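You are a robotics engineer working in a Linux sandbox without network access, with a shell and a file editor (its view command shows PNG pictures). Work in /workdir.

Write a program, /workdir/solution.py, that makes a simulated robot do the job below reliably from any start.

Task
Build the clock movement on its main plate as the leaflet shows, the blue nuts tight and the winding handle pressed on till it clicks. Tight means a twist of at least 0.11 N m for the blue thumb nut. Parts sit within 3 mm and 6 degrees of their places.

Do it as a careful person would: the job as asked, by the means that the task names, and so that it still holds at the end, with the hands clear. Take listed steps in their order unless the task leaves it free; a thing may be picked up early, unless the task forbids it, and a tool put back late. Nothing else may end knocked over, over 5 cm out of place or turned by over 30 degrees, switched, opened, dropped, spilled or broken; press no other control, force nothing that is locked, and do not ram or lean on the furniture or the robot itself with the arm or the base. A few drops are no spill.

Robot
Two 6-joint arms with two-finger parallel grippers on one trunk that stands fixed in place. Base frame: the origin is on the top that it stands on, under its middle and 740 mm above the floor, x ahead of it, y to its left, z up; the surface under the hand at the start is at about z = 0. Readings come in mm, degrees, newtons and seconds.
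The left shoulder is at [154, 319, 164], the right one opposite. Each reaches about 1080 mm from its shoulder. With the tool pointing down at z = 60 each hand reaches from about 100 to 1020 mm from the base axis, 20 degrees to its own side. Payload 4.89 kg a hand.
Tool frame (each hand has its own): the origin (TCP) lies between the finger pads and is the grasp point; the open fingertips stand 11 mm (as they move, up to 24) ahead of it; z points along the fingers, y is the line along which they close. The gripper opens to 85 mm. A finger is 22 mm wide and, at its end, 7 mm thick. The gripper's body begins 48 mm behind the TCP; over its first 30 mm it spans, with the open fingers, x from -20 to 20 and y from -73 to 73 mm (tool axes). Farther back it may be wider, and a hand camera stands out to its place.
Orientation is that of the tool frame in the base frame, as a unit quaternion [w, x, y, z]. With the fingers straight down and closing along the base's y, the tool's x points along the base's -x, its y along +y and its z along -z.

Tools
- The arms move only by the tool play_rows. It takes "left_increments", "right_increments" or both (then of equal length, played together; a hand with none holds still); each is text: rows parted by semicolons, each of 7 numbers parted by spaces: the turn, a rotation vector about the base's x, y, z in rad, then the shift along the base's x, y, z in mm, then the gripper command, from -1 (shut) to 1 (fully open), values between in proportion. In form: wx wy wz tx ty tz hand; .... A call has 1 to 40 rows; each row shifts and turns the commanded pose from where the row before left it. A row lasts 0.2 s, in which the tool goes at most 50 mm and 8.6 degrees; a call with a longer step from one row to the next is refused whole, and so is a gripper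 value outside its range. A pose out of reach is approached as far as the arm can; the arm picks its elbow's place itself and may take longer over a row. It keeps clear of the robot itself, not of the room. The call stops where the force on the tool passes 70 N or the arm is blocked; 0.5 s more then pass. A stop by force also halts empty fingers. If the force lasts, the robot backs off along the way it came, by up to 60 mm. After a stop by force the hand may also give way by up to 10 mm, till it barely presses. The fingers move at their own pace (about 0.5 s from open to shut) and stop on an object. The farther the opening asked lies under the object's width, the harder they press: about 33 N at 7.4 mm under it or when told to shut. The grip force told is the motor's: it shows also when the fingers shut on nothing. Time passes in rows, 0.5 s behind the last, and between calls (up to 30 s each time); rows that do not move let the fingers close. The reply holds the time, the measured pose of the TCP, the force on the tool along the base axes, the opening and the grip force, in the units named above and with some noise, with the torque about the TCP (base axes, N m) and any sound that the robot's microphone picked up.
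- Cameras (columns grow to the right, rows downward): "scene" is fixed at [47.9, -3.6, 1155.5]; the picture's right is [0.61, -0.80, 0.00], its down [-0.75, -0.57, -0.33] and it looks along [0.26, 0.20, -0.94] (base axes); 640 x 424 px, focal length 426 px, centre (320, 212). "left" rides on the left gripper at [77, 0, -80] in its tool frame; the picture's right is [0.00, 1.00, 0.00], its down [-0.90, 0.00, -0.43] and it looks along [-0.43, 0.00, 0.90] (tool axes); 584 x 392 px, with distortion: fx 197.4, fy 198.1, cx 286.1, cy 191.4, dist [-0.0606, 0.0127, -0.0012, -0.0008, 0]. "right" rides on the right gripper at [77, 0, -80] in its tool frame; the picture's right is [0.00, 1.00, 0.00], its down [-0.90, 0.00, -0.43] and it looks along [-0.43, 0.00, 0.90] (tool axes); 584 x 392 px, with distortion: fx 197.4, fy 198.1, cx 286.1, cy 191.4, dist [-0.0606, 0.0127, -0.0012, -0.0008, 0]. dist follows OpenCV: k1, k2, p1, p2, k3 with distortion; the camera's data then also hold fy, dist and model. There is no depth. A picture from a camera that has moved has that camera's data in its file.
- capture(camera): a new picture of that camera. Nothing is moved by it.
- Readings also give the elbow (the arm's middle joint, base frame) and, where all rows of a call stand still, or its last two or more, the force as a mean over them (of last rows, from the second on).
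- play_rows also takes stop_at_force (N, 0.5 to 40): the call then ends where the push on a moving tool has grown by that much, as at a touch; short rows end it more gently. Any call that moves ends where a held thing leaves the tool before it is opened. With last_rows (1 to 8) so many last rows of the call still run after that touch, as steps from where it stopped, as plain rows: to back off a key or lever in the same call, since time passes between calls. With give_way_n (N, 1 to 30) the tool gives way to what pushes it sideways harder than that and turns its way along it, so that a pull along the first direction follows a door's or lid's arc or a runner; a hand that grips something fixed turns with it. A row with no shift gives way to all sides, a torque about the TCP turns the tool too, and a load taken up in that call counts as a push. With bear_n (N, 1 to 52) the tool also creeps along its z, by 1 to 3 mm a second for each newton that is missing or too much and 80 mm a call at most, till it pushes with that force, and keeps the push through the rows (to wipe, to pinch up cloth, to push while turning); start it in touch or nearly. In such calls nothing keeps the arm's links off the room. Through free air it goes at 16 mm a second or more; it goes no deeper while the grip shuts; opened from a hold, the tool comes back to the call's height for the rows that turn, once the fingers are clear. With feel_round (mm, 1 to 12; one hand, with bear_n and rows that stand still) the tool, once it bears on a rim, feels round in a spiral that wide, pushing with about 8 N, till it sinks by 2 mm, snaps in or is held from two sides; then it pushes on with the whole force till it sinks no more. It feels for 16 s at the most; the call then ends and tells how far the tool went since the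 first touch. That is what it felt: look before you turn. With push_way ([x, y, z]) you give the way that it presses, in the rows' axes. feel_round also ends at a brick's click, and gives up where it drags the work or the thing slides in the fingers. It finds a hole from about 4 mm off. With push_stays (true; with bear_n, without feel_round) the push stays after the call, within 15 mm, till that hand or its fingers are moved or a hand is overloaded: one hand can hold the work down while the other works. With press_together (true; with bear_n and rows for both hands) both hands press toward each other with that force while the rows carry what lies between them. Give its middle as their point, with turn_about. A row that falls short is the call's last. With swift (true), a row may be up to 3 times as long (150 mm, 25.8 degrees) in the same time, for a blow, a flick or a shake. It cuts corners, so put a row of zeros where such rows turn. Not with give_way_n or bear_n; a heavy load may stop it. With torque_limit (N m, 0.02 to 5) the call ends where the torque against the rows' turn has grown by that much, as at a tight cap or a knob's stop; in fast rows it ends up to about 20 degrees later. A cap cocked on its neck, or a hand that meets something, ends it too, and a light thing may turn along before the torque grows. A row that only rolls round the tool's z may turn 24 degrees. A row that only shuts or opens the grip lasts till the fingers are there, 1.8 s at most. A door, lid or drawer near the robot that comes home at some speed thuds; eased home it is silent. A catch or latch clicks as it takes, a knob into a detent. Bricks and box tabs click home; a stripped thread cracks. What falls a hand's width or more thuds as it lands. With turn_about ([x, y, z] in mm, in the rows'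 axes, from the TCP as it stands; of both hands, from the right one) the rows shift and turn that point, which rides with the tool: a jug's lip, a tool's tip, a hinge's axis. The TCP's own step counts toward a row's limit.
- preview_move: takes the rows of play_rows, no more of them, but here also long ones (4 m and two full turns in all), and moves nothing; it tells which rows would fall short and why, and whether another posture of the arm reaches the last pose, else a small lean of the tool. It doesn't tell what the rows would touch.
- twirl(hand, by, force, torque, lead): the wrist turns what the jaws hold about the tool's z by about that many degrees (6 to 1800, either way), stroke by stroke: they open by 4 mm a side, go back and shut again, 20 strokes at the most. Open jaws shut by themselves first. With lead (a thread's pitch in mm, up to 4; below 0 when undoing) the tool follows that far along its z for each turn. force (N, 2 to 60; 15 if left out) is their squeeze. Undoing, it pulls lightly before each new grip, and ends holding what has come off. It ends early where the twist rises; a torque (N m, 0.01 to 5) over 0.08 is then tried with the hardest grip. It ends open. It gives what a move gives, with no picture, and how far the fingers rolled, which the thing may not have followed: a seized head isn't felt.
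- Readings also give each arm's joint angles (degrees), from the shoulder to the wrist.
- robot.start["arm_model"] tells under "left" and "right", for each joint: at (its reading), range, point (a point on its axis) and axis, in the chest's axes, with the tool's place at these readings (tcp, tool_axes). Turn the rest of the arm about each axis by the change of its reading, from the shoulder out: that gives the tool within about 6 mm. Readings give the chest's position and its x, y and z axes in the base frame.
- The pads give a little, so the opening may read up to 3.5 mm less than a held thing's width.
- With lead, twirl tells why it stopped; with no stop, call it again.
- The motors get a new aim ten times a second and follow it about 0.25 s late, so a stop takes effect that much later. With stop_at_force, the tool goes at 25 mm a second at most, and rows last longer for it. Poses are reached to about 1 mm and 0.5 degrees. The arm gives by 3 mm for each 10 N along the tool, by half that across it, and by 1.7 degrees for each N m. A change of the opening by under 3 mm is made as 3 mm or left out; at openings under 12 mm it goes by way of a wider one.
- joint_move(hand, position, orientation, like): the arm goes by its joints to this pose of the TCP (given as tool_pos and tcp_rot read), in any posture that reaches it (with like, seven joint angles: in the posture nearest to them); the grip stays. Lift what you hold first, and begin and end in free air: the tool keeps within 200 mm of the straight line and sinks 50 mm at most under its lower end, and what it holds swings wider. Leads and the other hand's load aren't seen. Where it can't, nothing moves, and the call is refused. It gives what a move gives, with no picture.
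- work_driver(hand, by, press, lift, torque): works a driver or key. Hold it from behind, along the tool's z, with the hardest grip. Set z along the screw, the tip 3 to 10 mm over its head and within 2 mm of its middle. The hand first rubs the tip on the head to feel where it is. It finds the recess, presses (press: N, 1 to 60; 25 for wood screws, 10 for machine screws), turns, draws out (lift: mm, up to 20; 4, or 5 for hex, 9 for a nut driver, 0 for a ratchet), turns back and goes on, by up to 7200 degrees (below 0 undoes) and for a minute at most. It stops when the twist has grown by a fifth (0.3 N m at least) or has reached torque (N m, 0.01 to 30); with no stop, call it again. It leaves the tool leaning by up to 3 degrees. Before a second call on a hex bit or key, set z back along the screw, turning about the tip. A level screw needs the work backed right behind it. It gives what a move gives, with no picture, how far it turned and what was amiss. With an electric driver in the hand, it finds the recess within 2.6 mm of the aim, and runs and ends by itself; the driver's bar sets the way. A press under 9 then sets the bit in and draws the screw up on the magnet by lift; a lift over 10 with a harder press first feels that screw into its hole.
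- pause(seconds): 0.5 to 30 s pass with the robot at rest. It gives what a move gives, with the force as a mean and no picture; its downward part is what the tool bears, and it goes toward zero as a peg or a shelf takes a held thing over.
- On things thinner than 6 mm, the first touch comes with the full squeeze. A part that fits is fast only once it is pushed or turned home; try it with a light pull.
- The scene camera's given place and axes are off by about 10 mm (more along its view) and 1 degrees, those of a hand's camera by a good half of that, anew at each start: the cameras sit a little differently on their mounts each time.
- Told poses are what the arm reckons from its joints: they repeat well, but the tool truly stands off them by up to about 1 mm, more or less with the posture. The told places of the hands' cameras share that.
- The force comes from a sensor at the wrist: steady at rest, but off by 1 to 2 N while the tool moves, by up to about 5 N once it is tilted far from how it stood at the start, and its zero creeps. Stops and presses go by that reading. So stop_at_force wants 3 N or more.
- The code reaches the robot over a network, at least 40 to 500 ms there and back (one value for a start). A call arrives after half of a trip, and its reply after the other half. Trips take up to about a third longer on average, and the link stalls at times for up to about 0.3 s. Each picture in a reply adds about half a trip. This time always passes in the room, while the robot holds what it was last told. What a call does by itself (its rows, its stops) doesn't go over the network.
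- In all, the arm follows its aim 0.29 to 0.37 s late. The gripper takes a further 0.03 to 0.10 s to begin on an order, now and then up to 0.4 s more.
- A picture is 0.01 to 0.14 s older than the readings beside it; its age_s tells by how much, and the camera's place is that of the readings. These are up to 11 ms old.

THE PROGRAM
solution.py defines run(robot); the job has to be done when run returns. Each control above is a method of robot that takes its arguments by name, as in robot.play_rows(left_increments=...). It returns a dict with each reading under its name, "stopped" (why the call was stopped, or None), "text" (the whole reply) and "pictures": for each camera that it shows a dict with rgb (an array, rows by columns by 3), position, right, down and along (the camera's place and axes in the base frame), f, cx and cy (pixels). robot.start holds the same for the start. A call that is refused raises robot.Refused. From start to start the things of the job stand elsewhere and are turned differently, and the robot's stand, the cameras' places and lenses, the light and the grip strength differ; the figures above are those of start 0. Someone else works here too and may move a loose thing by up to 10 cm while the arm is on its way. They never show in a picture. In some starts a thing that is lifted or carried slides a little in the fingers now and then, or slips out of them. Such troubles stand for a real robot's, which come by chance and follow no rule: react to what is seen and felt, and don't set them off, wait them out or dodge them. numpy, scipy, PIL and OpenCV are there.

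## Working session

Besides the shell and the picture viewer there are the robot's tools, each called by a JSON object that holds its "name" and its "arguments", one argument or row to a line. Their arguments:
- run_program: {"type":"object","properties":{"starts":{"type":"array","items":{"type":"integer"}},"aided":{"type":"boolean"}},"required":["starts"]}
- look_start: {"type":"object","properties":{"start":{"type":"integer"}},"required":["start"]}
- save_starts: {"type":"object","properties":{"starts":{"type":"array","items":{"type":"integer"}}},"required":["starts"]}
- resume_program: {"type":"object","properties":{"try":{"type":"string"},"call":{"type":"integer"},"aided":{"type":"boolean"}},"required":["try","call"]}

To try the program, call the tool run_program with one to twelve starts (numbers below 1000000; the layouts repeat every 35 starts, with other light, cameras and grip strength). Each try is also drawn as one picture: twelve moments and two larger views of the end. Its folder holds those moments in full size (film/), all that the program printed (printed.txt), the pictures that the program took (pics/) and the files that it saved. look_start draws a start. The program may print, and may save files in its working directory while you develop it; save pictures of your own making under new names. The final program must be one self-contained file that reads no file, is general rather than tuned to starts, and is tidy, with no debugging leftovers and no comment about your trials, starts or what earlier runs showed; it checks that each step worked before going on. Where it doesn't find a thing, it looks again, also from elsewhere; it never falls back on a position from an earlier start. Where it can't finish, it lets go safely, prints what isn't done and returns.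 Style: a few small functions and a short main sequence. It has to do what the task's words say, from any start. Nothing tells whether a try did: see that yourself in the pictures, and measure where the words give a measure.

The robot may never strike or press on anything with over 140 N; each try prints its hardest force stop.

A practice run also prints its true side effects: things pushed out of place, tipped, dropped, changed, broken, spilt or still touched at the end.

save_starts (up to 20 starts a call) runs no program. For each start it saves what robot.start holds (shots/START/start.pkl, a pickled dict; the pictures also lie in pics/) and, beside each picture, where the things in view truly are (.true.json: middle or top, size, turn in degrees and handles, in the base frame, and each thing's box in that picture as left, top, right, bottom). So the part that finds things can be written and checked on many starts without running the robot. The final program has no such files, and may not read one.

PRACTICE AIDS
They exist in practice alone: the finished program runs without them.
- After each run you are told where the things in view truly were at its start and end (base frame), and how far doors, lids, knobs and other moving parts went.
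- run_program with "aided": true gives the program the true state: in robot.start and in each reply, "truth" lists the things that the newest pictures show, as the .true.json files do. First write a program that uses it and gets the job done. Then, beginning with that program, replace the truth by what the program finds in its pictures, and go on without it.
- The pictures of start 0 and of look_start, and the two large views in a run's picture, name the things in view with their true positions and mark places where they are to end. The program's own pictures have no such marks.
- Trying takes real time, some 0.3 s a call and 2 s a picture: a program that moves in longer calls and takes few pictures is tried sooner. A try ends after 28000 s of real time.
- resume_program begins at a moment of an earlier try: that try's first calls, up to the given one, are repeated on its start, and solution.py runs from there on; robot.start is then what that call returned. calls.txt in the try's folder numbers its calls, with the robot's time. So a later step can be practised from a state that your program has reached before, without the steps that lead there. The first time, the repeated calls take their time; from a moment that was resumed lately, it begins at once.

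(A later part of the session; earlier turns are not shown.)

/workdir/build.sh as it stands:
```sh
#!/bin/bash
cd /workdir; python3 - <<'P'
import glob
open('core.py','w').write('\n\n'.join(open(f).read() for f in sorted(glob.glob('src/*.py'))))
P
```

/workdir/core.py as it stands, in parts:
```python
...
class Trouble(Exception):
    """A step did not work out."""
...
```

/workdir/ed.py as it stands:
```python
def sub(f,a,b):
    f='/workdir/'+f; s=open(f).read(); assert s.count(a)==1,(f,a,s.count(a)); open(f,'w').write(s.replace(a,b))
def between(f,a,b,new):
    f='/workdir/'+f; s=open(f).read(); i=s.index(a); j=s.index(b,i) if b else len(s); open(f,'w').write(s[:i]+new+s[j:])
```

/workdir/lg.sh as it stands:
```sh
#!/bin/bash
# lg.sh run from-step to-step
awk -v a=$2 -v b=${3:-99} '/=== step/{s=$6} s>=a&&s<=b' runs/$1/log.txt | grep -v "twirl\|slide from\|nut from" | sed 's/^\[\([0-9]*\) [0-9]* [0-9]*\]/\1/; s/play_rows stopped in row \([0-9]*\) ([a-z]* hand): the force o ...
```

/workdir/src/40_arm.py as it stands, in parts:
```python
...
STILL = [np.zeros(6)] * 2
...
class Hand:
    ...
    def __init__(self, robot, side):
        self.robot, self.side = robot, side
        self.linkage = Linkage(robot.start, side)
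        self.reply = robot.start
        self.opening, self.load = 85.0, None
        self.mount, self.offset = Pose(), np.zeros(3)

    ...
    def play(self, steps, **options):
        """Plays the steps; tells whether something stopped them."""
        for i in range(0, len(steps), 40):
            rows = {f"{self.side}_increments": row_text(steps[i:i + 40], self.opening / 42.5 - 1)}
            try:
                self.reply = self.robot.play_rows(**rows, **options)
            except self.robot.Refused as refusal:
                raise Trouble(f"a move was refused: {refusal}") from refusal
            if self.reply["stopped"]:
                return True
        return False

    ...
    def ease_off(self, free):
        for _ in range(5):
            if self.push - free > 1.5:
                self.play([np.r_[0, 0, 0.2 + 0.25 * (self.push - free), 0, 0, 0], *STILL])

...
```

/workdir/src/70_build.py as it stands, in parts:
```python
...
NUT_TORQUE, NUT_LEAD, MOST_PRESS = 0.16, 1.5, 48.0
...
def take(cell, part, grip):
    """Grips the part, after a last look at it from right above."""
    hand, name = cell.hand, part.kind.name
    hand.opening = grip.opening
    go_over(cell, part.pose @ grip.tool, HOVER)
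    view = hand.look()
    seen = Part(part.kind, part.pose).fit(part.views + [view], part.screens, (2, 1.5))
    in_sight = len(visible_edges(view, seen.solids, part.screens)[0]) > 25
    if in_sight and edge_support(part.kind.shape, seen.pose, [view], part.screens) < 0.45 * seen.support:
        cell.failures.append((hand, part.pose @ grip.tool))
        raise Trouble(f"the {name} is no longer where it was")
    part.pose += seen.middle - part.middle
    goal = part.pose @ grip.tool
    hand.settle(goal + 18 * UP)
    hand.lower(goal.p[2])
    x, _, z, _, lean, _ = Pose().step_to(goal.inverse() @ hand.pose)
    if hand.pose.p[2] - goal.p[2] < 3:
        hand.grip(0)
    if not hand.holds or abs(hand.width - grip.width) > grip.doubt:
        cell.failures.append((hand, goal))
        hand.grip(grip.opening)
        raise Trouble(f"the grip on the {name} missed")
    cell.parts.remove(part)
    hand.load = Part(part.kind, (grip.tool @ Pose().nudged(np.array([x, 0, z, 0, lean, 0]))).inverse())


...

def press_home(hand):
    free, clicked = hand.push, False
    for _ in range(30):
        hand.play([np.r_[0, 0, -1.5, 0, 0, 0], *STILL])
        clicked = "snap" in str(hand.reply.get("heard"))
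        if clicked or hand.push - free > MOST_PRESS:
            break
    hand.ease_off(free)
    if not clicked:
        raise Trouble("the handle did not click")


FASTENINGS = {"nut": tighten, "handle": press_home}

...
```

```bash
cd /workdir; ./lg.sh 032_start243 15 16 | cut -c1-150; echo; ./lg.sh 032_start240 16 16 | cut -c1-150; echo; ./lg.sh 032_start239 15 15 | cut -c1-150;  echo; ./lg.sh 032_start231 6 6 | cut -c1-150; echo; ./lg.sh 032_start243 6 6 | cut -c1-150
```

```text
822 === step 15 nut
831 stock 3 ['nut [511.1 -89. 7.3] t0 su0.69 ']
833 plan left seat c3.1 w17.5/27.5 s0/0 tip [0. 0. 8.3]
843 took nut [511. -89. 7.2] t0 su0.69 w 17.5
846 * play_rows stopped in row 9 (left hand): the held thing left the tool; the comman [345.2 -59.2 121.1] F [0.7 0.8 -0.1] w 0.0
846 PRINT Trying again: the way was cut short: stopped in row 9 (left hand): the held thing left the tool; the commanded pose is now the measured one.
860 stock 4 ['nut [459.9 -108.8 17. ] t93 su0.70 ']
869 stock 3 ['nut [105.2 -186.3 7. ] t0 su0.81 ']
871 plan left seat c1.5 w17.5/27.5 s0/0 tip [0. 0. 1.8]
877 took nut [105.2 -186.3 7. ] t0 su0.81 w 17.5
881 hold [0.3 -0.2 0. ] [0. 0. 0.] w 17.5 su 0.72 
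884 * touch r10 [247.2 -20. 104.8] F [0.8 0.4 -0.2] w 17.5
885 * touch r4h [247.2 -20. 104.8] F [0.7 0.4 0.2] w 17.5
888 nut to [247.4 -19.5 98.6]
892 sits True 0.67 
892 === step 16 nut
901 stock 3 ['nut [460. -109.2 17.2] t88 su0.69 ']
903 plan left relay t90 [146.1 -239.7 8.7] c20.2 w17.5/27.5 s19/10 tip [0. 0. 13.8]
909 took nut [459.9 -109.2 17. ] t88 su0.69 w 16.8
910 * play_rows stopped in row 4 (left hand): the held thing left the tool; the comman [453.3 -112.4 64.4] F [1.3 0.3 0.3] w 0.0
910 PRINT Trying again: the lift was cut short: stopped in row 4 (left hand): the held thing left the tool; the commanded pose is now the measured one
924 stock 4 ['handle [451.5 -155.1 9.6] t115 su0.62 ', 'nut [436.4 -129.9 17.1] t61 su0.69 ']
937 stock 3 ['handle [451.3 -155. 9.8] t114 su0.55 ', 'nut [436.2 -130.1 17.4] t60 su0.66 ']
939 plan right relay t0 [113.3 150.2 0. ] c14.5 w17.5/23.0 s26/50 tip [2.8 -1.2 11.8]
949 took nut [436.3 -130.1 17.1] t60 su0.66 w 15.5
950 * play_rows stopped in row 4 (right hand): the held thing left the tool; the comma [446. -121.1 64.5] F [0.2 0.4 -0.5] w 0.0
950 PRINT Trying again: the lift was cut short: stopped in row 4 (right hand): the held thing left the tool; the commanded pose is now the measured on
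964 stock 4 ['handle [451.3 -156.2 9.1] t112 su0.60 ', 'nut [437.5 -134.5 16.9] t72 su0.70 ']
973 stock 3 ['handle [451.2 -156.2 9. ] t113 su0.54 ', 'nut [437.5 -134.3 16.8] t70 su0.68 ']
975 plan right relay t90 [110. 144.5 8.7] c16.9 w17.5/27.5 s18/10 tip [1.4 -0.6 8.3]
981 took nut [437.5 -134.3 16.7] t70 su0.68 w 17.2
985 hold [-0.7 -0.3 -0. ] [0. -0. -0.] w 17.2 su 0.57 
987 * touch r13 [115.7 155.1 31. ] F [-1.1 0.8 0.5] w 17.2
990 put down nut [113.3 150.2 8.4] t90 su0.00
999 stock 3 ['nut [111.2 151.1 8.8] t91 su0.63 ']
1001 plan right relay t0 [119.4 255.1 0. ] c8.5 w17.5/27.5 s51/40 tip [-1.4 0.6 7.8]
1007 took nut [111.2 151.1 8.5] t91 su0.63 w 18.2
1011 hold [0.5 -0.2 0. ] [0. -0. -0.] w 18.2 su 0.57 
1017 * touch r12 [128.8 240.3 26.9] F [-2.8 -0.4 0.8] w 18.2
1020 put down nut [120.5 255.3 6.6] t0 su0.00
1029 stock 3 ['nut [120.8 255.8 6.8] t0 su0.78 ']
1031 plan right seat c1.6 w17.5/27.5 s0/0 tip [0. 0. 1.8]
1038 took nut [120.8 255.8 6.9] t0 su0.78 w 17.2
1042 hold [-0.2 0.7 -0. ] [0. -0. 0.] w 17.2 su 0.63 
1048 * touch r6 [302. -117.1 111.3] F [-1.5 0.5 0.3] w 17.2
1049 * touch r3 [301.9 -117.2 111.1] F [-1.4 0.2 -0.4] w 17.2
1052 nut to [301.4 -117.7 104. ]
1056 sits True 0.59 

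831 === step 16 nut
840 stock 3 ['nut [225.8 -52.9 8.7] t91 su0.59 ']
842 plan left relay t0 [291.1 -218.3 8. ] c8.4 w17.5/27.5 s51/40 tip [-0.1 1.5 7.8]
852 took nut [225.8 -52.8 8.6] t91 su0.59 w 17.9
856 hold [0.4 0. 0. ] [-0. -0. 0.] w 17.9 su 0.56 
859 * play_rows stopped in row 3 (left hand): the held thing left the tool; the comman [290.5 -201.2 45. ] F [-0.1 0.2 0.1] w 0.0
859 PRINT Trying again: the hand was stopped: stopped in row 3 (left hand): the held thing left the tool; the commanded pose is now the measured one.
873 stock 4 ['nut [290.3 -246.5 16.1] t90 su0.63 ']
882 stock 3 ['nut [290.9 -246.3 16. ] t85 su0.62 ']
884 plan left relay t0 [381.1 -155.2 8. ] c9.2 w17.5/27.5 s45/40 tip [-1.5 -0.2 7.8]
890 took nut [291. -246.3 15.9] t85 su0.62 w 17.9
893 * play_rows stopped in row 1 (left hand): the held thing left the tool; the comman [308.1 -239.7 58.6] F [-0.4 -0.6 0.5] w 0.0
893 PRINT Trying again: the way was cut short: stopped in row 1 (left hand): the held thing left the tool; the commanded pose is now the measured one.
907 stock 4 ['nut [272.9 -238.2 16.3] t53 su0.67 ']
916 stock 3 ['nut [272.8 -238.1 16.6] t51 su0.71 ']
918 plan left relay t0 [60.1 -173.5 0. ] c3.0 w17.5/27.5 s21/30 tip [-0.7 4.4 6.3]
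928 took nut [272.9 -238. 16.4] t51 su0.71 w 17.2
932 hold [-0.5 -0.1 -0. ] [-0. -0. 0.] w 17.2 su 0.59 
941 put down nut [60.3 -173.8 4.9] t0 su0.00
950 stock 3 ['nut [60.5 -174. 6.5] t0 su0.78 ']
952 plan left seat c3.8 w17.5/27.5 s0/0 tip [0. 0. 1.8]
962 took nut [60.4 -174.1 6.5] t0 su0.78 w 17.2
966 hold [-0.3 0. -0. ] [0. 0. 0.] w 17.2 su 0.68 
972 * touch r11 [252.1 -17.5 105.5] F [0. -1.1 0.3] w 17.2
973 * touch r4h [252.1 -17.5 105.5] F [0.2 -1.2 0.3] w 17.2
976 nut to [252.5 -17. 98.2]
980 sits True 0.68 

739 === step 15 nut
748 stock 3 ['nut [118.1 -21.3 6.5] t0 su0.81 ']
750 plan left relay t0 [100.4 -141.5 0. ] c2.2 w17.5/27.5 s20/20 tip [-5.8 1.6 4.8]
760 took nut [118.1 -21.3 6.6] t0 su0.81 w 17.6
764 hold [-0.4 -0.4 -0. ] [-0. 0. 0.] w 17.6 su 0.65 
770 * touch r13 [101.7 -143.7 27.9] F [-0.4 -0.2 1. ] w 17.6
773 put down nut [100.2 -142. 6.4] t0 su0.00
782 stock 3 ['nut [100.1 -141.9 6.5] t0 su0.79 ']
784 plan left seat c2.4 w17.5/27.5 s0/0 tip [0. 0. 1.8]
795 PRINT Trying again: the grip on the nut missed.
806 stock 3 ['nut [52.8 -160.5 7.9] t0 su0.83 ']
806 PRINT Trying again: the nut is not where it was thought to be.
817 stock 3 ['nut [52.6 -160.3 7. ] t0 su0.81 ']
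819 plan left seat c5.5 w17.5/27.5 s0/0 tip [0. 0. 1.8]
829 took nut [52.5 -160.4 7.1] t0 su0.81 w 17.6
833 hold [0.5 -0.2 0. ] [0. -0. -0.] w 17.6 su 0.65 
839 * touch r10 [247.2 -20.3 105.8] F [-0.5 0.4 0.5] w 17.6
840 * touch r4h [247.3 -20.3 105.7] F [-0.1 1.2 0.6] w 17.6
843 nut to [246.9 -20. 98.3]
847 sits True 0.73 

369 === step 6 balance
378 stock 3 ['balance [208.6 31.9 13.2] t65 su0.50 ']
380 plan right relay t0 [169.9 167.6 0. ] c10.3 w11.7/21.7 s19/50 tip [0.1 -7.5 47. ]
391 PRINT Trying again: the grip on the balance missed.
406 stock 3 ['balance [193.6 47.3 12.7] t65 su0.57 ']
408 plan left relay t0 [88.6 -144.3 0. ] c4.7 w40.0/50.0 s15/50 tip [-2.4 -1.8 34.2]
418 took balance [193.5 47.3 12.9] t65 su0.57 w 39.1
421 high carry 170
422 hold [-0.1 -0.2 0. ] [0. -0. -0.] w 39.1 su 0.68 
424 * touch r13 [75.6 -151.3 48.7] F [-1.9 -3.9 -1.8] w 39.1
427 put down balance [88.2 -144.3 21.3] t0 su0.00
436 stock 3 ['balance [87.9 -144.6 21.2] t0 su0.64 ']
438 plan left seat c2.4 w40.0/50.0 s0/0 tip [0. 0. 32.7]
448 took balance [88. -144.6 21.2] t0 su0.64 w 39.1
452 hold [0.1 -0.1 0. ] [0. -0. -0.] w 39.1 su 0.60 
459 * touch r20 [273.2 -94.1 83. ] F [0.2 0.4 0.1] w 39.1
459 slid to 0.2 over seat [273.2 -94.1 83. ]
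463 sits True 0.64 

337 === step 6 balance
346 stock 3 ['balance [224.1 -26.2 27.1] t0 su0.54 ']
348 plan right seat c0.9 w40.0/50.0 s0/0 tip [0. 0. 32.7]
355 took balance [224.1 -26.2 27.1] t0 su0.54 w 39.3
358 * play_rows stopped in row 5 (right hand): the held thing left the tool; the comma [257.1 -68. 148.6] F [-0.6 -0.2 0.5] w 0.0
358 PRINT Trying again: the way was cut short: stopped in row 5 (right hand): the held thing left the tool; the commanded pose is now the measured one
369 stock 3 ['balance [115.1 -2.3 12.9] t67 su0.55 ']
378 stock 3 ['balance [115.2 -2.3 13. ] t67 su0.51 ']
380 plan right relay t0 [113.3 150.2 0. ] c3.6 w40.0/50.0 s27/40 tip [2.9 -0.7 33.2]
386 took balance [115.3 -2.3 13. ] t67 su0.51 w 39.9
390 hold [1. -0.9 0. ] [0. -0. -0.] w 39.9 su 0.46 
396 * touch r13 [118. 140.6 51.4] F [-1.3 -1.3 1.4] w 39.9
399 put down balance [113.4 150.1 21. ] t0 su0.00
408 stock 3 ['balance [112.9 150.8 21.2] t0 su0.57 ']
410 plan right seat c0.8 w40.0/50.0 s0/0 tip [0. 0. 32.7]
420 took balance [112.9 150.8 21.3] t0 su0.57 w 39.9
424 hold [-0.8 0.1 0. ] [-0. 0. 0.] w 39.9 su 0.55 
431 * touch r20 [272.5 -93.9 84.5] F [-0.5 -0.7 0.6] w 39.9
431 slid to 0.1 over seat [272.5 -93.9 84.5]
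435 sits True 0.53 
```

```bash
cd /workdir; cat > e1.py <<'E'
from ed import *
sub('src/40_arm.py','''        self.opening, self.load = 85.0, None
''','''        self.opening, self.load, self.last_sound = 85.0, None, ""
''')
sub('src/40_arm.py','''            if self.reply["stopped"]:
''','''            self.last_sound = str(self.reply.get("heard") or self.last_sound)
            if self.reply["stopped"]:
''')
between('src/70_build.py','def press_home(hand):','FASTENINGS = {','''def press_home(hand):
    free = hand.push
    for _ in range(30):
        if "snap" not in hand.last_sound and hand.push - free < MOST_PRESS:
            hand.play([np.r_[0, 0, -1.5, 0, 0, 0], *STILL])
    hand.ease_off(free)
    if "snap" not in hand.last_sound:
        raise Trouble("the handle did not click")


''')
sub('src/70_build.py','''    cell.parts.remove(part)
    hand.load =''','''    cell.parts.remove(part)
    hand.last_sound = ""
    hand.load =''')
E
python3 e1.py && ./build.sh; (nohup sh -c 'for i in $(seq 1 12); do sleep 240; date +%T; free -m | sed -n 2p; top -bn1 | sed -n "1p;8,12p"; done' > v/top.txt 2>&1 &)
```

```text
(no output)
```

{"name": "run_program", "arguments": {
  "starts": [212,214,215,216,217,221,222],
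  "aided": false
}}

```text
start 212: the program ran to its end; ended at 2358 s after 1056 calls; force stops 0; side effects: none; picture: runs/033_start212/film.png
truly, at the start (base frame, mm): mainspring barrel middle [411.0, 404.0, 27.0], turned -13.0 degrees; centre wheel middle [261.0, 192.0, 21.0], turned 104.0 degrees; third wheel middle [170.0, 215.0, 21.0], turned 6.0 degrees; fourth wheel middle [452.0, 251.0, 29.0], turned -171.0 degrees; escape wheel middle [529.0, 433.0, 21.0], turned -179.0 degrees; pallet fork middle [206.0, 67.0, 21.0], turned -58.0 degrees; balance wheel middle [315.0, 273.0, 29.0], turned -151.0 degrees; ratchet wheel middle [484.0, 335.0, 14.0], turned 175.0 degrees; barrel bridge middle [422.0, -167.0, 20.0], turned -86.0 degrees; train bridge middle [258.0, -200.0, 20.0], turned -86.0 degrees; brass pillar middle [458.0, 168.0, 30.0], turned 48.0 degrees; brass pillar middle [449.0, 36.0, 30.0], turned 32.0 degrees; brass pillar middle [318.0, 191.0, 22.0], turned -136.0 degrees; brass pillar middle [281.0, -34.0, 28.0], turned -69.0 degrees; blue thumb nut middle [385.0, 186.0, 9.0], turned -102.0 degrees; blue thumb nut middle [403.0, 57.0, 15.0], turned -85.0 degrees
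truly, at the end (base frame, mm): mainspring barrel middle [284.0, 128.0, 49.0], turned -5.0 degrees; centre wheel middle [304.0, 100.0, 49.0], turned 111.0 degrees; third wheel middle [286.0, 74.0, 49.0], turned -54.0 degrees; fourth wheel middle [310.0, 60.0, 49.0], turned -95.0 degrees; escape wheel middle [315.0, 36.0, 49.0], turned 102.0 degrees; pallet fork middle [291.0, 20.0, 49.0], turned 34.0 degrees; balance wheel middle [272.0, 7.0, 49.0], turned -3.0 degrees; ratchet wheel middle [284.0, 128.0, 80.0], turned 146.0 degrees; barrel bridge middle [296.0, 129.0, 72.0], turned -89.0 degrees; train bridge middle [280.0, 31.0, 72.0], turned -90.0 degrees; brass pillar middle [302.0, -17.0, 48.0], turned 20.0 degrees; brass pillar middle [247.0, 80.0, 48.0], turned 49.0 degrees; brass pillar middle [342.0, 106.0, 48.0], turned -76.0 degrees; brass pillar middle [251.0, 156.0, 48.0], turned 22.0 degrees; blue thumb nut middle [302.0, -17.0, 81.0], turned 2.0 degrees; blue thumb nut middle [251.0, 156.0, 81.0], turned -63.0 degrees
Trying again: the balance is not where it was thought to be.
rss 395 cpu 168 built 19 calls 1056 sim 2358 real 2103

start 214: the program ran to its end; ended at 2383 s after 1084 calls; force stops 0; side effects: none; picture: runs/033_start214/film.png
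truly, at the start (base frame, mm): mainspring barrel middle [77.0, -172.0, 21.0], turned -166.0 degrees; centre wheel middle [115.0, -55.0, 21.0], turned -9.0 degrees; third wheel middle [336.0, -109.0, 29.0], turned 113.0 degrees; fourth wheel middle [203.0, -245.0, 14.0], turned -156.0 degrees; escape wheel middle [331.0, -179.0, 29.0], turned 84.0 degrees; pallet fork middle [129.0, -275.0, 21.0], turned -18.0 degrees; balance wheel middle [529.0, -79.0, 21.0], turned 114.0 degrees; ratchet wheel middle [446.0, -6.0, 14.0], turned -36.0 degrees; barrel bridge middle [306.0, -577.0, 20.0], turned -79.0 degrees; train bridge middle [147.0, -629.0, 20.0], turned -79.0 degrees; brass pillar middle [360.0, 26.0, 22.0], turned -88.0 degrees; brass pillar middle [223.0, -330.0, 28.0], turned -160.0 degrees; brass pillar middle [448.0, -276.0, 30.0], turned -71.0 degrees; brass pillar middle [514.0, -227.0, 22.0], turned 4.0 degrees; blue thumb nut middle [176.0, -358.0, 7.0], turned -110.0 degrees; blue thumb nut middle [389.0, -245.0, 15.0], turned 147.0 degrees
truly, at the end (base frame, mm): mainspring barrel middle [284.0, -272.0, 49.0], turned -155.0 degrees; centre wheel middle [304.0, -300.0, 49.0], turned -24.0 degrees; third wheel middle [286.0, -325.0, 49.0], turned 173.0 degrees; fourth wheel middle [310.0, -339.0, 49.0], turned -175.0 degrees; escape wheel middle [315.0, -364.0, 49.0], turned 40.0 degrees; pallet fork middle [291.0, -380.0, 49.0], turned 35.0 degrees; balance wheel middle [273.0, -394.0, 49.0], turned -117.0 degrees; ratchet wheel middle [284.0, -272.0, 80.0], turned -51.0 degrees; barrel bridge middle [297.0, -271.0, 72.0], turned -90.0 degrees; train bridge middle [280.0, -369.0, 72.0], turned -90.0 degrees; brass pillar middle [251.0, -244.0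, 48.0], turned -71.0 degrees; brass pillar middle [342.0, -294.0, 48.0], turned -86.0 degrees; brass pillar middle [247.0, -320.0, 48.0], turned 18.0 degrees; blue thumb nut middle [302.0, -417.0, 81.0], turned -38.0 degrees; blue thumb nut middle [342.0, -294.0, 81.0], turned 162.0 degrees; blue thumb nut middle [247.0, -320.0, 81.0], turned -99.0 degrees
Trying again: the way was cut short: stopped in row 8 (left hand): the held thing left the tool; the commanded pose is now the measured one.
Trying again: the grip on the balance missed.
Trying again: the balance is not where it was thought to be.
rss 414 cpu 172 built 19 calls 1084 sim 2383 real 2118

start 215: the program ran to its end; ended at 2561 s after 1028 calls; force stops 0; side effects: none; picture: runs/033_start215/film.png
truly, at the start (base frame, mm): mainspring barrel middle [299.0, 166.0, 29.0], turned -174.0 degrees; centre wheel middle [175.0, -116.0, 18.0], turned 5.0 degrees; third wheel middle [521.0, 140.0, 21.0], turned -22.0 degrees; fourth wheel middle [63.0, 194.0, 21.0], turned -179.0 degrees; escape wheel middle [526.0, 216.0, 21.0], turned 17.0 degrees; pallet fork middle [232.0, 57.0, 29.0], turned -4.0 degrees; balance wheel middle [397.0, 182.0, 29.0], turned 117.0 degrees; ratchet wheel middle [280.0, 41.0, 14.0], turned -174.0 degrees; barrel bridge middle [370.0, -382.0, 20.0], turned -96.0 degrees; train bridge middle [203.0, -387.0, 20.0], turned -96.0 degrees; brass pillar middle [403.0, -154.0, 30.0], turned -178.0 degrees; brass pillar middle [371.0, -251.0, 22.0], turned 105.0 degrees; brass pillar middle [138.0, -155.0, 22.0], turned 59.0 degrees; brass pillar middle [518.0, 2.0, 6.0], turned 153.0 degrees; blue thumb nut middle [469.0, -279.0, 7.0], turned -92.0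 degrees; blue thumb nut middle [482.0, -201.0, 15.0], turned -40.0 degrees
truly, at the end (base frame, mm): mainspring barrel middle [284.0, -72.0, 49.0], turned 177.0 degrees; centre wheel middle [304.0, -100.0, 49.0], turned 65.0 degrees; third wheel middle [286.0, -125.0, 49.0], turned -52.0 degrees; fourth wheel middle [310.0, -140.0, 49.0], turned 64.0 degrees; escape wheel middle [314.0, -164.0, 49.0], turned 49.0 degrees; pallet fork middle [291.0, -180.0, 49.0], turned 35.0 degrees; balance wheel middle [273.0, -193.0, 49.0], turned 89.0 degrees; ratchet wheel middle [284.0, -72.0, 80.0], turned -112.0 degrees; barrel bridge middle [296.0, -71.0, 72.0], turned -90.0 degrees; train bridge middle [280.0, -169.0, 72.0], turned -90.0 degrees; brass pillar middle [247.0, -120.0, 48.0], turned 163.0 degrees; brass pillar middle [251.0, -44.0, 48.0], turned 123.0 degrees; brass pillar middle [342.0, -94.0, 48.0], turned 48.0 degrees; brass pillar middle [302.0, -217.0, 48.0], turned -3.0 degrees; blue thumb nut middle [247.0, -120.0, 81.0], turned -60.0 degrees; blue thumb nut middle [342.0, -94.0, 81.0], turned 72.0 degrees
Trying again: the grip on the nut missed.
rss 397 cpu 129 built 19 calls 1028 sim 2561 real 2172

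start 216: the program ran to its end; ended at 2365 s after 1000 calls; force stops 0; side effects: none; picture: runs/033_start216/film.png
truly, at the start (base frame, mm): mainspring barrel middle [260.0, 247.0, 29.0], turned -90.0 degrees; centre wheel middle [292.0, 144.0, 29.0], turned 59.0 degrees; third wheel middle [199.0, 22.0, 16.0], turned -128.0 degrees; fourth wheel middle [435.0, 308.0, 21.0], turned -177.0 degrees; escape wheel middle [460.0, 182.0, 29.0], turned 18.0 degrees; pallet fork middle [513.0, 286.0, 21.0], turned 101.0 degrees; balance wheel middle [135.0, 85.0, 21.0], turned -70.0 degrees; ratchet wheel middle [179.0, 320.0, 6.0], turned -1.0 degrees; barrel bridge middle [371.0, -261.0, 20.0], turned -85.0 degrees; train bridge middle [208.0, -296.0, 20.0], turned -85.0 degrees; brass pillar middle [465.0, 109.0, 13.0], turned -41.0 degrees; brass pillar middle [296.0, 79.0, 28.0], turned 13.0 degrees; brass pillar middle [174.0, -124.0, 22.0], turned -139.0 degrees; brass pillar middle [382.0, -2.0, 22.0], turned 110.0 degrees; blue thumb nut middle [485.0, -80.0, 15.0], turned -18.0 degrees; blue thumb nut middle [420.0, -61.0, 15.0], turned 147.0 degrees
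truly, at the end (base frame, mm): mainspring barrel middle [284.0, 28.0, 49.0], turned -111.0 degrees; centre wheel middle [304.0, 0.0, 49.0], turned 90.0 degrees; third wheel middle [286.0, -26.0, 49.0], turned 83.0 degrees; fourth wheel middle [310.0, -40.0, 49.0], turned -118.0 degrees; escape wheel middle [315.0, -64.0, 49.0], turned 52.0 degrees; pallet fork middle [291.0, -81.0, 49.0], turned 35.0 degrees; balance wheel middle [272.0, -94.0, 49.0], turned -115.0 degrees; ratchet wheel middle [284.0, 28.0, 80.0], turned -64.0 degrees; barrel bridge middle [296.0, 29.0, 72.0], turned -90.0 degrees; train bridge middle [280.0, -69.0, 72.0], turned -90.0 degrees; brass pillar middle [302.0, -117.0, 48.0], turned 180.0 degrees; brass pillar middle [342.0, 6.0, 48.0], turned -1.0 degrees; brass pillar middle [247.0, -20.0, 48.0], turned 110.0 degrees; blue thumb nut middle [247.0, -20.0, 81.0], turned 26.0 degrees; blue thumb nut middle [342.0, 6.0, 81.0], turned -134.0 degrees; blue thumb nut middle [251.0, 56.0, 81.0], turned -123.0 degrees
Trying again: the lift was cut short: stopped in row 4 (right hand): the held thing left the tool; the commanded pose is now the measured one.
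Trying again: the lift was cut short: stopped in row 4 (right hand): the held thing left the tool; the commanded pose is now the measured one.
rss 396 cpu 112 built 19 calls 1000 sim 2365 real 2043

start 217: the program ran to its end; ended at 2847 s after 1086 calls; force stops 1, the hardest at 70 N; side effects: none; picture: runs/033_start217/film.png
truly, at the start (base frame, mm): mainspring barrel middle [195.0, 333.0, 26.0], turned 162.0 degrees; centre wheel middle [258.0, 258.0, 29.0], turned -90.0 degrees; third wheel middle [310.0, 352.0, 29.0], turned -2.0 degrees; fourth wheel middle [396.0, 345.0, 29.0], turned -82.0 degrees; escape wheel middle [306.0, 190.0, 21.0], turned -135.0 degrees; pallet fork middle [465.0, 389.0, 29.0], turned 117.0 degrees; balance wheel middle [162.0, 190.0, 21.0], turned -124.0 degrees; ratchet wheel middle [281.0, 408.0, 10.0], turned -140.0 degrees; barrel bridge middle [337.0, -199.0, 20.0], turned -93.0 degrees; train bridge middle [170.0, -212.0, 20.0], turned -93.0 degrees; brass pillar middle [283.0, -96.0, 22.0], turned -180.0 degrees; brass pillar middle [441.0, 47.0, 30.0], turned -136.0 degrees; brass pillar middle [359.0, 43.0, 28.0], turned -142.0 degrees; brass pillar middle [271.0, -40.0, 28.0], turned 35.0 degrees; blue thumb nut middle [209.0, 103.0, 9.0], turned 83.0 degrees; blue thumb nut middle [492.0, 2.0, 15.0], turned -179.0 degrees
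truly, at the end (base frame, mm): mainspring barrel middle [284.0, 128.0, 49.0], turned -167.0 degrees; centre wheel middle [304.0, 100.0, 49.0], turned -65.0 degrees; third wheel middle [286.0, 74.0, 49.0], turned -50.0 degrees; fourth wheel middle [310.0, 60.0, 49.0], turned -22.0 degrees; escape wheel middle [314.0, 36.0, 49.0], turned -127.0 degrees; pallet fork middle [292.0, 20.0, 49.0], turned 34.0 degrees; balance wheel middle [272.0, 6.0, 49.0], turned 176.0 degrees; ratchet wheel middle [284.0, 128.0, 80.0], turned 174.0 degrees; barrel bridge middle [296.0, 129.0, 72.0], turned -90.0 degrees; train bridge middle [280.0, 32.0, 72.0], turned -90.0 degrees; brass pillar middle [302.0, -17.0, 48.0], turned 130.0 degrees; brass pillar middle [247.0, 80.0, 48.0], turned 178.0 degrees; brass pillar middle [342.0, 106.0, 48.0], turned -112.0 degrees; blue thumb nut middle [302.0, -17.0, 81.0], turned -121.0 degrees; blue thumb nut middle [247.0, 80.0, 81.0], turned 153.0 degrees; blue thumb nut middle [342.0, 106.0, 81.0], turned 158.0 degrees
Trying again: the fork does not show on its seat.
Trying again: the grip on the nut missed.
Trying again: the grip on the nut missed.
Trying again: the grip on the nut missed.
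rss 395 cpu 152 built 19 calls 1086 sim 2847 real 2338

start 221: the program ran to its end; ended at 2706 s after 1122 calls; force stops 0; side effects: none; picture: runs/033_start221/film.png
truly, at the start (base frame, mm): mainspring barrel middle [74.0, 174.0, 21.0], turned 48.0 degrees; centre wheel middle [320.0, 394.0, 29.0], turned -19.0 degrees; third wheel middle [402.0, 403.0, 21.0], turned 174.0 degrees; fourth wheel middle [393.0, 255.0, 29.0], turned 0.0 degrees; escape wheel middle [248.0, 221.0, 29.0], turned 38.0 degrees; pallet fork middle [409.0, 344.0, 29.0], turned 176.0 degrees; balance wheel middle [200.0, 141.0, 13.0], turned 98.0 degrees; ratchet wheel middle [525.0, 405.0, 6.0], turned 28.0 degrees; barrel bridge middle [332.0, -161.0, 20.0], turned -70.0 degrees; train bridge middle [183.0, -238.0, 20.0], turned -70.0 degrees; brass pillar middle [298.0, -69.0, 6.0], turned -2.0 degrees; blue thumb nut middle [486.0, 4.0, 15.0], turned -115.0 degrees; blue thumb nut middle [436.0, 121.0, 15.0], turned 26.0 degrees; blue thumb nut middle [386.0, -5.0, 7.0], turned -122.0 degrees; winding handle middle [467.0, -49.0, 9.0], turned 148.0 degrees; clock movement leaflet middle [626.0, 91.0, 133.0], turned -91.0 degrees
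truly, at the end (base frame, mm): mainspring barrel middle [284.0, 128.0, 49.0], turned 39.0 degrees; centre wheel middle [303.0, 100.0, 49.0], turned 19.0 degrees; third wheel middle [286.0, 75.0, 49.0], turned 173.0 degrees; fourth wheel middle [310.0, 61.0, 49.0], turned -66.0 degrees; escape wheel middle [314.0, 36.0, 49.0], turned -22.0 degrees; balance wheel middle [272.0, 7.0, 49.0], turned 176.0 degrees; ratchet wheel middle [284.0, 128.0, 80.0], turned -67.0 degrees; barrel bridge middle [297.0, 129.0, 72.0], turned -90.0 degrees; train bridge middle [280.0, 31.0, 72.0], turned -90.0 degrees; brass pillar middle [251.0, 156.0, 48.0], turned 128.0 degrees; brass pillar middle [342.0, 106.0, 48.0], turned 104.0 degrees; brass pillar middle [247.0, 80.0, 48.0], turned -109.0 degrees; blue thumb nut middle [302.0, -17.0, 81.0], turned -57.0 degrees; blue thumb nut middle [251.0, 156.0, 81.0], turned -39.0 degrees; blue thumb nut middle [342.0, 106.0, 81.0], turned 54.0 degrees; blue thumb nut middle [247.0, 80.0, 81.0], turned -152.0 degrees
Trying again: the lift was cut short: stopped in row 4 (right hand): the held thing left the tool; the commanded pose is now the measured one.
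Trying again: the way was cut short: stopped in row 7 (left hand): the held thing left the tool; the commanded pose is now the measured one.
Trying again: the grip on the nut missed.
Trying again: the grip on the nut missed.
Trying again: the handle is not where it was thought to be.
Trying again: the way was cut short: stopped in row 7 (right hand): the held thing left the tool; the commanded pose is now the measured one.
rss 400 cpu 132 built 19 calls 1122 sim 2706 real 2262

start 222: the program ran to its end; ended at 2064 s after 942 calls; force stops 0; side effects: none; picture: runs/033_start222/film.png
truly, at the start (base frame, mm): mainspring barrel middle [236.0, 214.0, 29.0], turned 79.0 degrees; centre wheel middle [171.0, -30.0, 21.0], turned 95.0 degrees; third wheel middle [309.0, 105.0, 19.0], turned 66.0 degrees; fourth wheel middle [78.0, 90.0, 21.0], turned -14.0 degrees; escape wheel middle [396.0, 153.0, 29.0], turned -2.0 degrees; pallet fork middle [300.0, 282.0, 29.0], turned -109.0 degrees; balance wheel middle [362.0, -116.0, 27.0], turned 89.0 degrees; ratchet wheel middle [245.0, 122.0, 14.0], turned -138.0 degrees; barrel bridge middle [385.0, -259.0, 20.0], turned -91.0 degrees; train bridge middle [219.0, -278.0, 20.0], turned -91.0 degrees; brass pillar middle [523.0, 291.0, 22.0], turned -164.0 degrees; brass pillar middle [370.0, 82.0, 22.0], turned -60.0 degrees; brass pillar middle [507.0, 64.0, 22.0], turned 176.0 degrees; brass pillar middle [454.0, -27.0, 30.0], turned -173.0 degrees; blue thumb nut middle [487.0, -67.0, 15.0], turned 174.0 degrees; blue thumb nut middle [111.0, -76.0, 7.0], turned 47.0 degrees
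truly, at the end (base frame, mm): mainspring barrel middle [284.0, 28.0, 49.0], turned 66.0 degrees; centre wheel middle [304.0, 0.0, 49.0], turned 124.0 degrees; third wheel middle [286.0, -26.0, 49.0], turned 40.0 degrees; fourth wheel middle [310.0, -40.0, 49.0], turned 98.0 degrees; escape wheel middle [314.0, -64.0, 49.0], turned 26.0 degrees; pallet fork middle [291.0, -80.0, 49.0], turned 34.0 degrees; balance wheel middle [273.0, -93.0, 49.0], turned 132.0 degrees; ratchet wheel middle [284.0, 28.0, 80.0], turned -111.0 degrees; barrel bridge middle [296.0, 28.0, 72.0], turned -90.0 degrees; train bridge middle [280.0, -69.0, 72.0], turned -90.0 degrees; brass pillar middle [342.0, 6.0, 48.0], turned -113.0 degrees; brass pillar middle [247.0, -20.0, 48.0], turned -170.0 degrees; brass pillar middle [251.0, 56.0, 48.0], turned 171.0 degrees; blue thumb nut middle [247.0, -20.0, 81.0], turned 172.0 degrees; blue thumb nut middle [342.0, 6.0, 81.0], turned 155.0 degrees; blue thumb nut middle [251.0, 56.0, 81.0], turned -48.0 degrees
Trying again: the fourth is not where it was thought to be.
Trying again: the lift was cut short: stopped in row 5 (left hand): the held thing left the tool; the commanded pose is now the measured one.
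rss 394 cpu 118 built 19 calls 942 sim 2064 real 1892
```

```bash
cd /workdir; tail -16 v/top.txt | cut -c1-110; grep -n "70\|passed" runs/033_start217/log.txt | grep "\* " | grep -v "changed by" | cut -c1-220 | head; ./lg.sh 033_start217 5 5 | cut -c1-150; ./lg.sh 033_start217 13 16 | grep -v "nut to\|sits True" | cut -c1-150
```

```text
02:51:24
Mem:            3984         374        3571          13         290        3610
top - 02:51:24 up 13:14,  0 users,  load average: 0.01, 0.17, 0.33
    1 root      10 -10   66224  14148   9996 S   0.0   0.3   3:26.23 process_a+
    2 root      20   0       0      0      0 S   0.0   0.0   0:00.01 kthreadd
    3 root      20   0       0      0      0 S   0.0   0.0   0:00.00 pool_work+
    4 root       0 -20       0      0      0 I   0.0   0.0   0:00.00 kworker/R+
    5 root       0 -20       0      0      0 I   0.0   0.0   0:00.00 kworker/R+
02:55:24
Mem:            3984         352        3652          13         207        3632
top - 02:55:24 up 13:18,  0 users,  load average: 0.06, 0.08, 0.25
    1 root      10 -10   66224  14148   9996 S   0.0   0.3   3:26.76 process_a+
    2 root      20   0       0      0      0 S   0.0   0.0   0:00.01 kthreadd
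    3 root      20   0       0      0      0 S   0.0   0.0   0:00.00 pool_work+
    4 root       0 -20       0      0      0 I   0.0   0.0   0:00.00 kworker/R+
    5 root       0 -20       0      0      0 I   0.0   0.0   0:00.00 kworker/R+
192:[836 2164 1877]    * play_rows stopped in row 2 (left hand): the force on the tool passed its limit a  [184.8 105.3  29.4] F [-1.  -0.6 -1.1] w 0.0
301 === step 5 fork
314 stock 3 ['fork [464.8 390.3 29.3] t0 su0.69 ']
316 plan left seat c2.9 w11.7/21.7 s0/0 tip [0. 0. 34.4]
323 took fork [464.8 390.3 29.3] t0 su0.69 w 12.3
327 hold [0.4 0.1 0. ] [-0. 0. -0.] w 12.3 su 0.41 
333 slid to 0.1 over seat [296.1 22.8 86.8]
337 sits False 0.36 
346 stock 3 ['fork [291.2 20.7 49.2] t0 su0.59 ']
346 PRINT Trying again: the fork does not show on its seat.
357 stock 3 ['fork [291.4 20.8 48.9] t0 su0.62 ']
359 plan left seat c4.5 w11.7/21.7 s0/0 tip [0. 0. 34.4]
369 took fork [291.4 20.8 48.8] t0 su0.62 w 12.3
373 hold [0.1 0.4 0. ] [0. 0. 0.1] w 12.3 su 0.55 
380 * touch r22 [295.7 22.9 87.3] F [0.4 0.2 1. ] w 12.3
380 slid to -0.1 over seat [295.7 22.9 87.3]
384 sits True 0.49 
621 === step 13 nut
630 stock 3 ['nut [173.9 32.4 7. ] t0 su0.78 ']
632 plan left seat c1.6 w17.5/27.5 s0/0 tip [0. 0. 1.8]
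642 took nut [173.8 32.4 6.8] t0 su0.78 w 17.9
646 hold [-0.3 0.2 -0. ] [0. 0. -0.] w 17.9 su 0.69 
648 * touch r10 [250.4 156.7 105.9] F [0.3 -0.2 1. ] w 17.9
649 * touch r4h [250.3 156.7 105.9] F [0.4 0.2 0.9] w 17.9
656 === step 14 nut
665 stock 3 ['nut [374.9 122.7 7.1] t0 su0.79 ']
667 plan left relay t0 [451.8 304.9 8. ] c3.8 w17.5/27.5 s10/10 tip [6. 0. 2.8]
677 took nut [374.9 122.7 7.1] t0 su0.79 w 17.9
681 hold [-0. 0.1 0. ] [0. 0. 0.] w 17.9 su 0.78 
687 * touch r12 [462.3 304.6 36.1] F [1.3 0.1 1.7] w 17.9
690 put down nut [452.1 304.6 15.2] t0 su0.00
699 stock 3 ['nut [452.1 304.8 15.1] t0 su0.86 ']
701 plan left seat c1.5 w17.5/27.5 s0/0 tip [0. 0. 1.8]
711 took nut [452. 304.8 15. ] t0 su0.86 w 17.6
715 hold [-0.2 0.5 -0. ] [0. -0. 0.] w 17.6 su 0.69 
721 * touch r9h [342.5 106.3 105.6] F [0.5 -0.1 0.7] w 17.1
722 * touch r3h [342.5 106.3 105.6] F [0.5 -0.1 0.9] w 17.1
729 === step 15 nut
738 stock 3 ['nut [491.8 2.6 15. ] t0 su0.78 ']
740 plan left seat c1.5 w17.5/27.5 s0/0 tip [0. 0. 1.8]
749 * touch r7h [491.5 2.8 45.2] F [1. 0. 1.2] w 27.7
750 * touch r4h [491.5 2.8 45.2] F [0.9 -0.2 1.4] w 27.7
751 PRINT Trying again: the grip on the nut missed.
762 stock 3 ['nut [492. 2.6 14.7] t0 su0.79 ']
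764 plan left seat c1.5 w17.5/27.5 s0/0 tip [0. 0. 1.8]
773 * touch r7h [492.5 2.4 44.8] F [1. 0.1 1. ] w 27.7
774 * touch r4h [492.6 2.5 44.3] F [0.6 0.4 0.3] w 27.7
775 PRINT Trying again: the grip on the nut missed.
786 stock 3 ['nut [488.9 1.1 14.9] t0 su0.76 ']
788 plan left seat c1.6 w17.5/27.5 s0/0 tip [0. 0. 1.8]
798 took nut [489. 1.2 15. ] t0 su0.76 w 17.9
802 hold [0.5 0.4 0. ] [0. -0. -0.] w 17.9 su 0.67 
806 * touch r10 [247.2 80.4 106.8] F [0.2 0.1 0.7] w 17.9
807 * touch r4h [247.2 80.4 106.8] F [0.4 0.1 1.1] w 17.9
814 === step 16 nut
823 stock 3 ['nut [209. 103.4 9. ] t91 su0.60 ']
825 plan left relay t0 [134. -43.3 0. ] c11.1 w17.5/27.5 s51/40 tip [1.5 0. 7.8]
836 * play_rows stopped in row 2 (left hand): the force on the tool passed its limit a [184.8 105.3 29.4] F [-1. -0.6 -1.1] w 0.0
837 PRINT Trying again: the grip on the nut missed.
848 stock 3 ['nut [211.5 94.5 9.1] t31 su0.78 ']
850 plan left relay t0 [134. -43.3 0. ] c4.1 w17.5/27.5 s8/30 tip [-7.5 -0.3 6.3]
856 took nut [211.5 94.5 8.9] t31 su0.78 w 17.6
860 hold [-0.1 -0.1 -0. ] [0. -0. 0.] w 17.6 su 0.59 
866 * touch r13 [136.8 -47.3 27.4] F [1.3 -0.9 1.3] w 17.6
869 put down nut [134.5 -43.5 6.9] t0 su0.00
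878 stock 3 ['nut [134.1 -43. 6.5] t0 su0.76 ']
880 plan left seat c4.6 w17.5/27.5 s0/0 tip [0. 0. 1.8]
890 took nut [134.1 -43. 6.6] t0 su0.76 w 17.6
894 hold [-0.4 -0.1 -0. ] [0. 0. -0.] w 17.6 su 0.71 
900 * touch r11 [302.5 -17. 105.1] F [0.5 -0.6 0.3] w 17.1
901 * touch r4h [302.5 -17. 105.1] F [0.9 -0.6 0.1] w 17.1
```

```bash
cd /workdir; ./lg.sh 033_start221 13 18 | grep -v "nut to\|sits True\|touch" | cut -c1-150 | grep -B4 -A3 "missed"; echo; ./lg.sh 033_start215 13 16 | cut -c1-150 | grep -B3 -A4 "missed"; echo; ./lg.sh 033_start214 6 6 | cut -c1-150 | head -12; ./lg.sh 033_start216 0 18 | cut -c1-150 | grep -B4 -A2 "PRINT"
```

```text
789 hold [-0.8 -0.3 -0. ] [0. -0. -0.] w 17.9 su 0.65 
803 === step 16 nut
812 stock 3 ['nut [487. 3.4 14.8] t0 su0.81 ']
814 plan left seat c1.5 w17.5/27.5 s0/0 tip [0. 0. 1.8]
825 PRINT Trying again: the grip on the nut missed.
836 stock 3 ['nut [487. 3.3 14.6] t0 su0.83 ']
838 plan left seat c1.5 w17.5/27.5 s0/0 tip [0. 0. 1.8]
849 PRINT Trying again: the grip on the nut missed.
860 stock 3 ['nut [487.2 3.4 14.8] t0 su0.81 ']
862 plan left seat c1.6 w17.5/27.5 s0/0 tip [0. 0. 1.8]
872 took nut [487.1 3.4 14.8] t0 su0.81 w 17.9

682 === step 14 nut
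691 stock 3 ['nut [481.4 -201.3 15. ] t0 su0.80 ']
693 plan left seat c1.6 w17.5/27.5 s0/0 tip [0. 0. 1.8]
704 PRINT Trying again: the grip on the nut missed.
715 stock 3 ['nut [482.3 -200.1 14.6] t0 su0.78 ']
717 plan left seat c1.6 w17.5/27.5 s0/0 tip [0. 0. 1.8]
727 took nut [482.4 -200.1 14.6] t0 su0.78 w 18.0
731 hold [0.3 -0.1 0. ] [-0. -0. 0.] w 18.0 su 0.76 

387 === step 6 balance
396 stock 3 ['balance [528.2 -79.5 21.4] t0 su0.57 ']
398 plan left seat c1.3 w40.0/50.0 s0/0 tip [0. 0. 32.7]
409 PRINT Trying again: the grip on the balance missed.
420 stock 3 ['balance [559.9 -53.1 12.8] t67 su0.52 ']
420 PRINT Trying again: the balance is not where it was thought to be.
431 stock 3 ['balance [559.7 -52.8 12.9] t66 su0.54 ']
433 plan left relay t0 [433.9 -102.2 8. ] c5.3 w40.0/50.0 s21/50 tip [2.8 1.1 34.2]
439 took balance [559.8 -52.7 13.2] t66 su0.54 w 39.2
443 hold [0.4 -0.2 0. ] [-0. 0. 0.] w 39.2 su 0.59 
445 * touch r13 [420.1 -102.3 56.8] F [4.5 -2.2 1. ] w 39.2
449 put down balance [434. -102.6 29.4] t0 su0.00
456 stock 3 ['pillar [381.9 -1.5 22. ] t0 su0.70 ']
458 plan right seat c1.1 w11.7/21.7 s0/0 tip [0. 0. 33.]
467 took pillar [381.9 -1.5 21.8] t0 su0.70 w 12.5
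468 * play_rows stopped in row 4 (right hand): the held thing left the tool; the comma [381.6 -1.8 82.1] F [-0.4 0.6 -0.2] w 0.0
468 PRINT Trying again: the lift was cut short: stopped in row 4 (right hand): the held thing left the tool; the commanded pose is now the measured on
482 stock 4 ['pillar [382. -1.2 22.3] t0 su0.67 ']
491 stock 3 ['pillar [382.3 -1.4 22.1] t0 su0.74 ']
--
553 stock 3 ['pillar [371.7 201. 30.1] t0 su0.72 ']
555 plan right seat c1.1 w11.7/21.7 s0/0 tip [0. 0. 33.]
565 took pillar [371.7 201. 30.1] t0 su0.72 w 11.6
566 * play_rows stopped in row 4 (right hand): the held thing left the tool; the comma [371.2 201.1 90. ] F [-0.2 0.5 0.2] w 0.0
566 PRINT Trying again: the lift was cut short: stopped in row 4 (right hand): the held thing left the tool; the commanded pose is now the measured on
580 stock 4 ['pillar [370.2 201.4 30. ] t0 su0.76 ']
589 stock 3 ['pillar [370.3 201.2 30.1] t0 su0.72 ']
```

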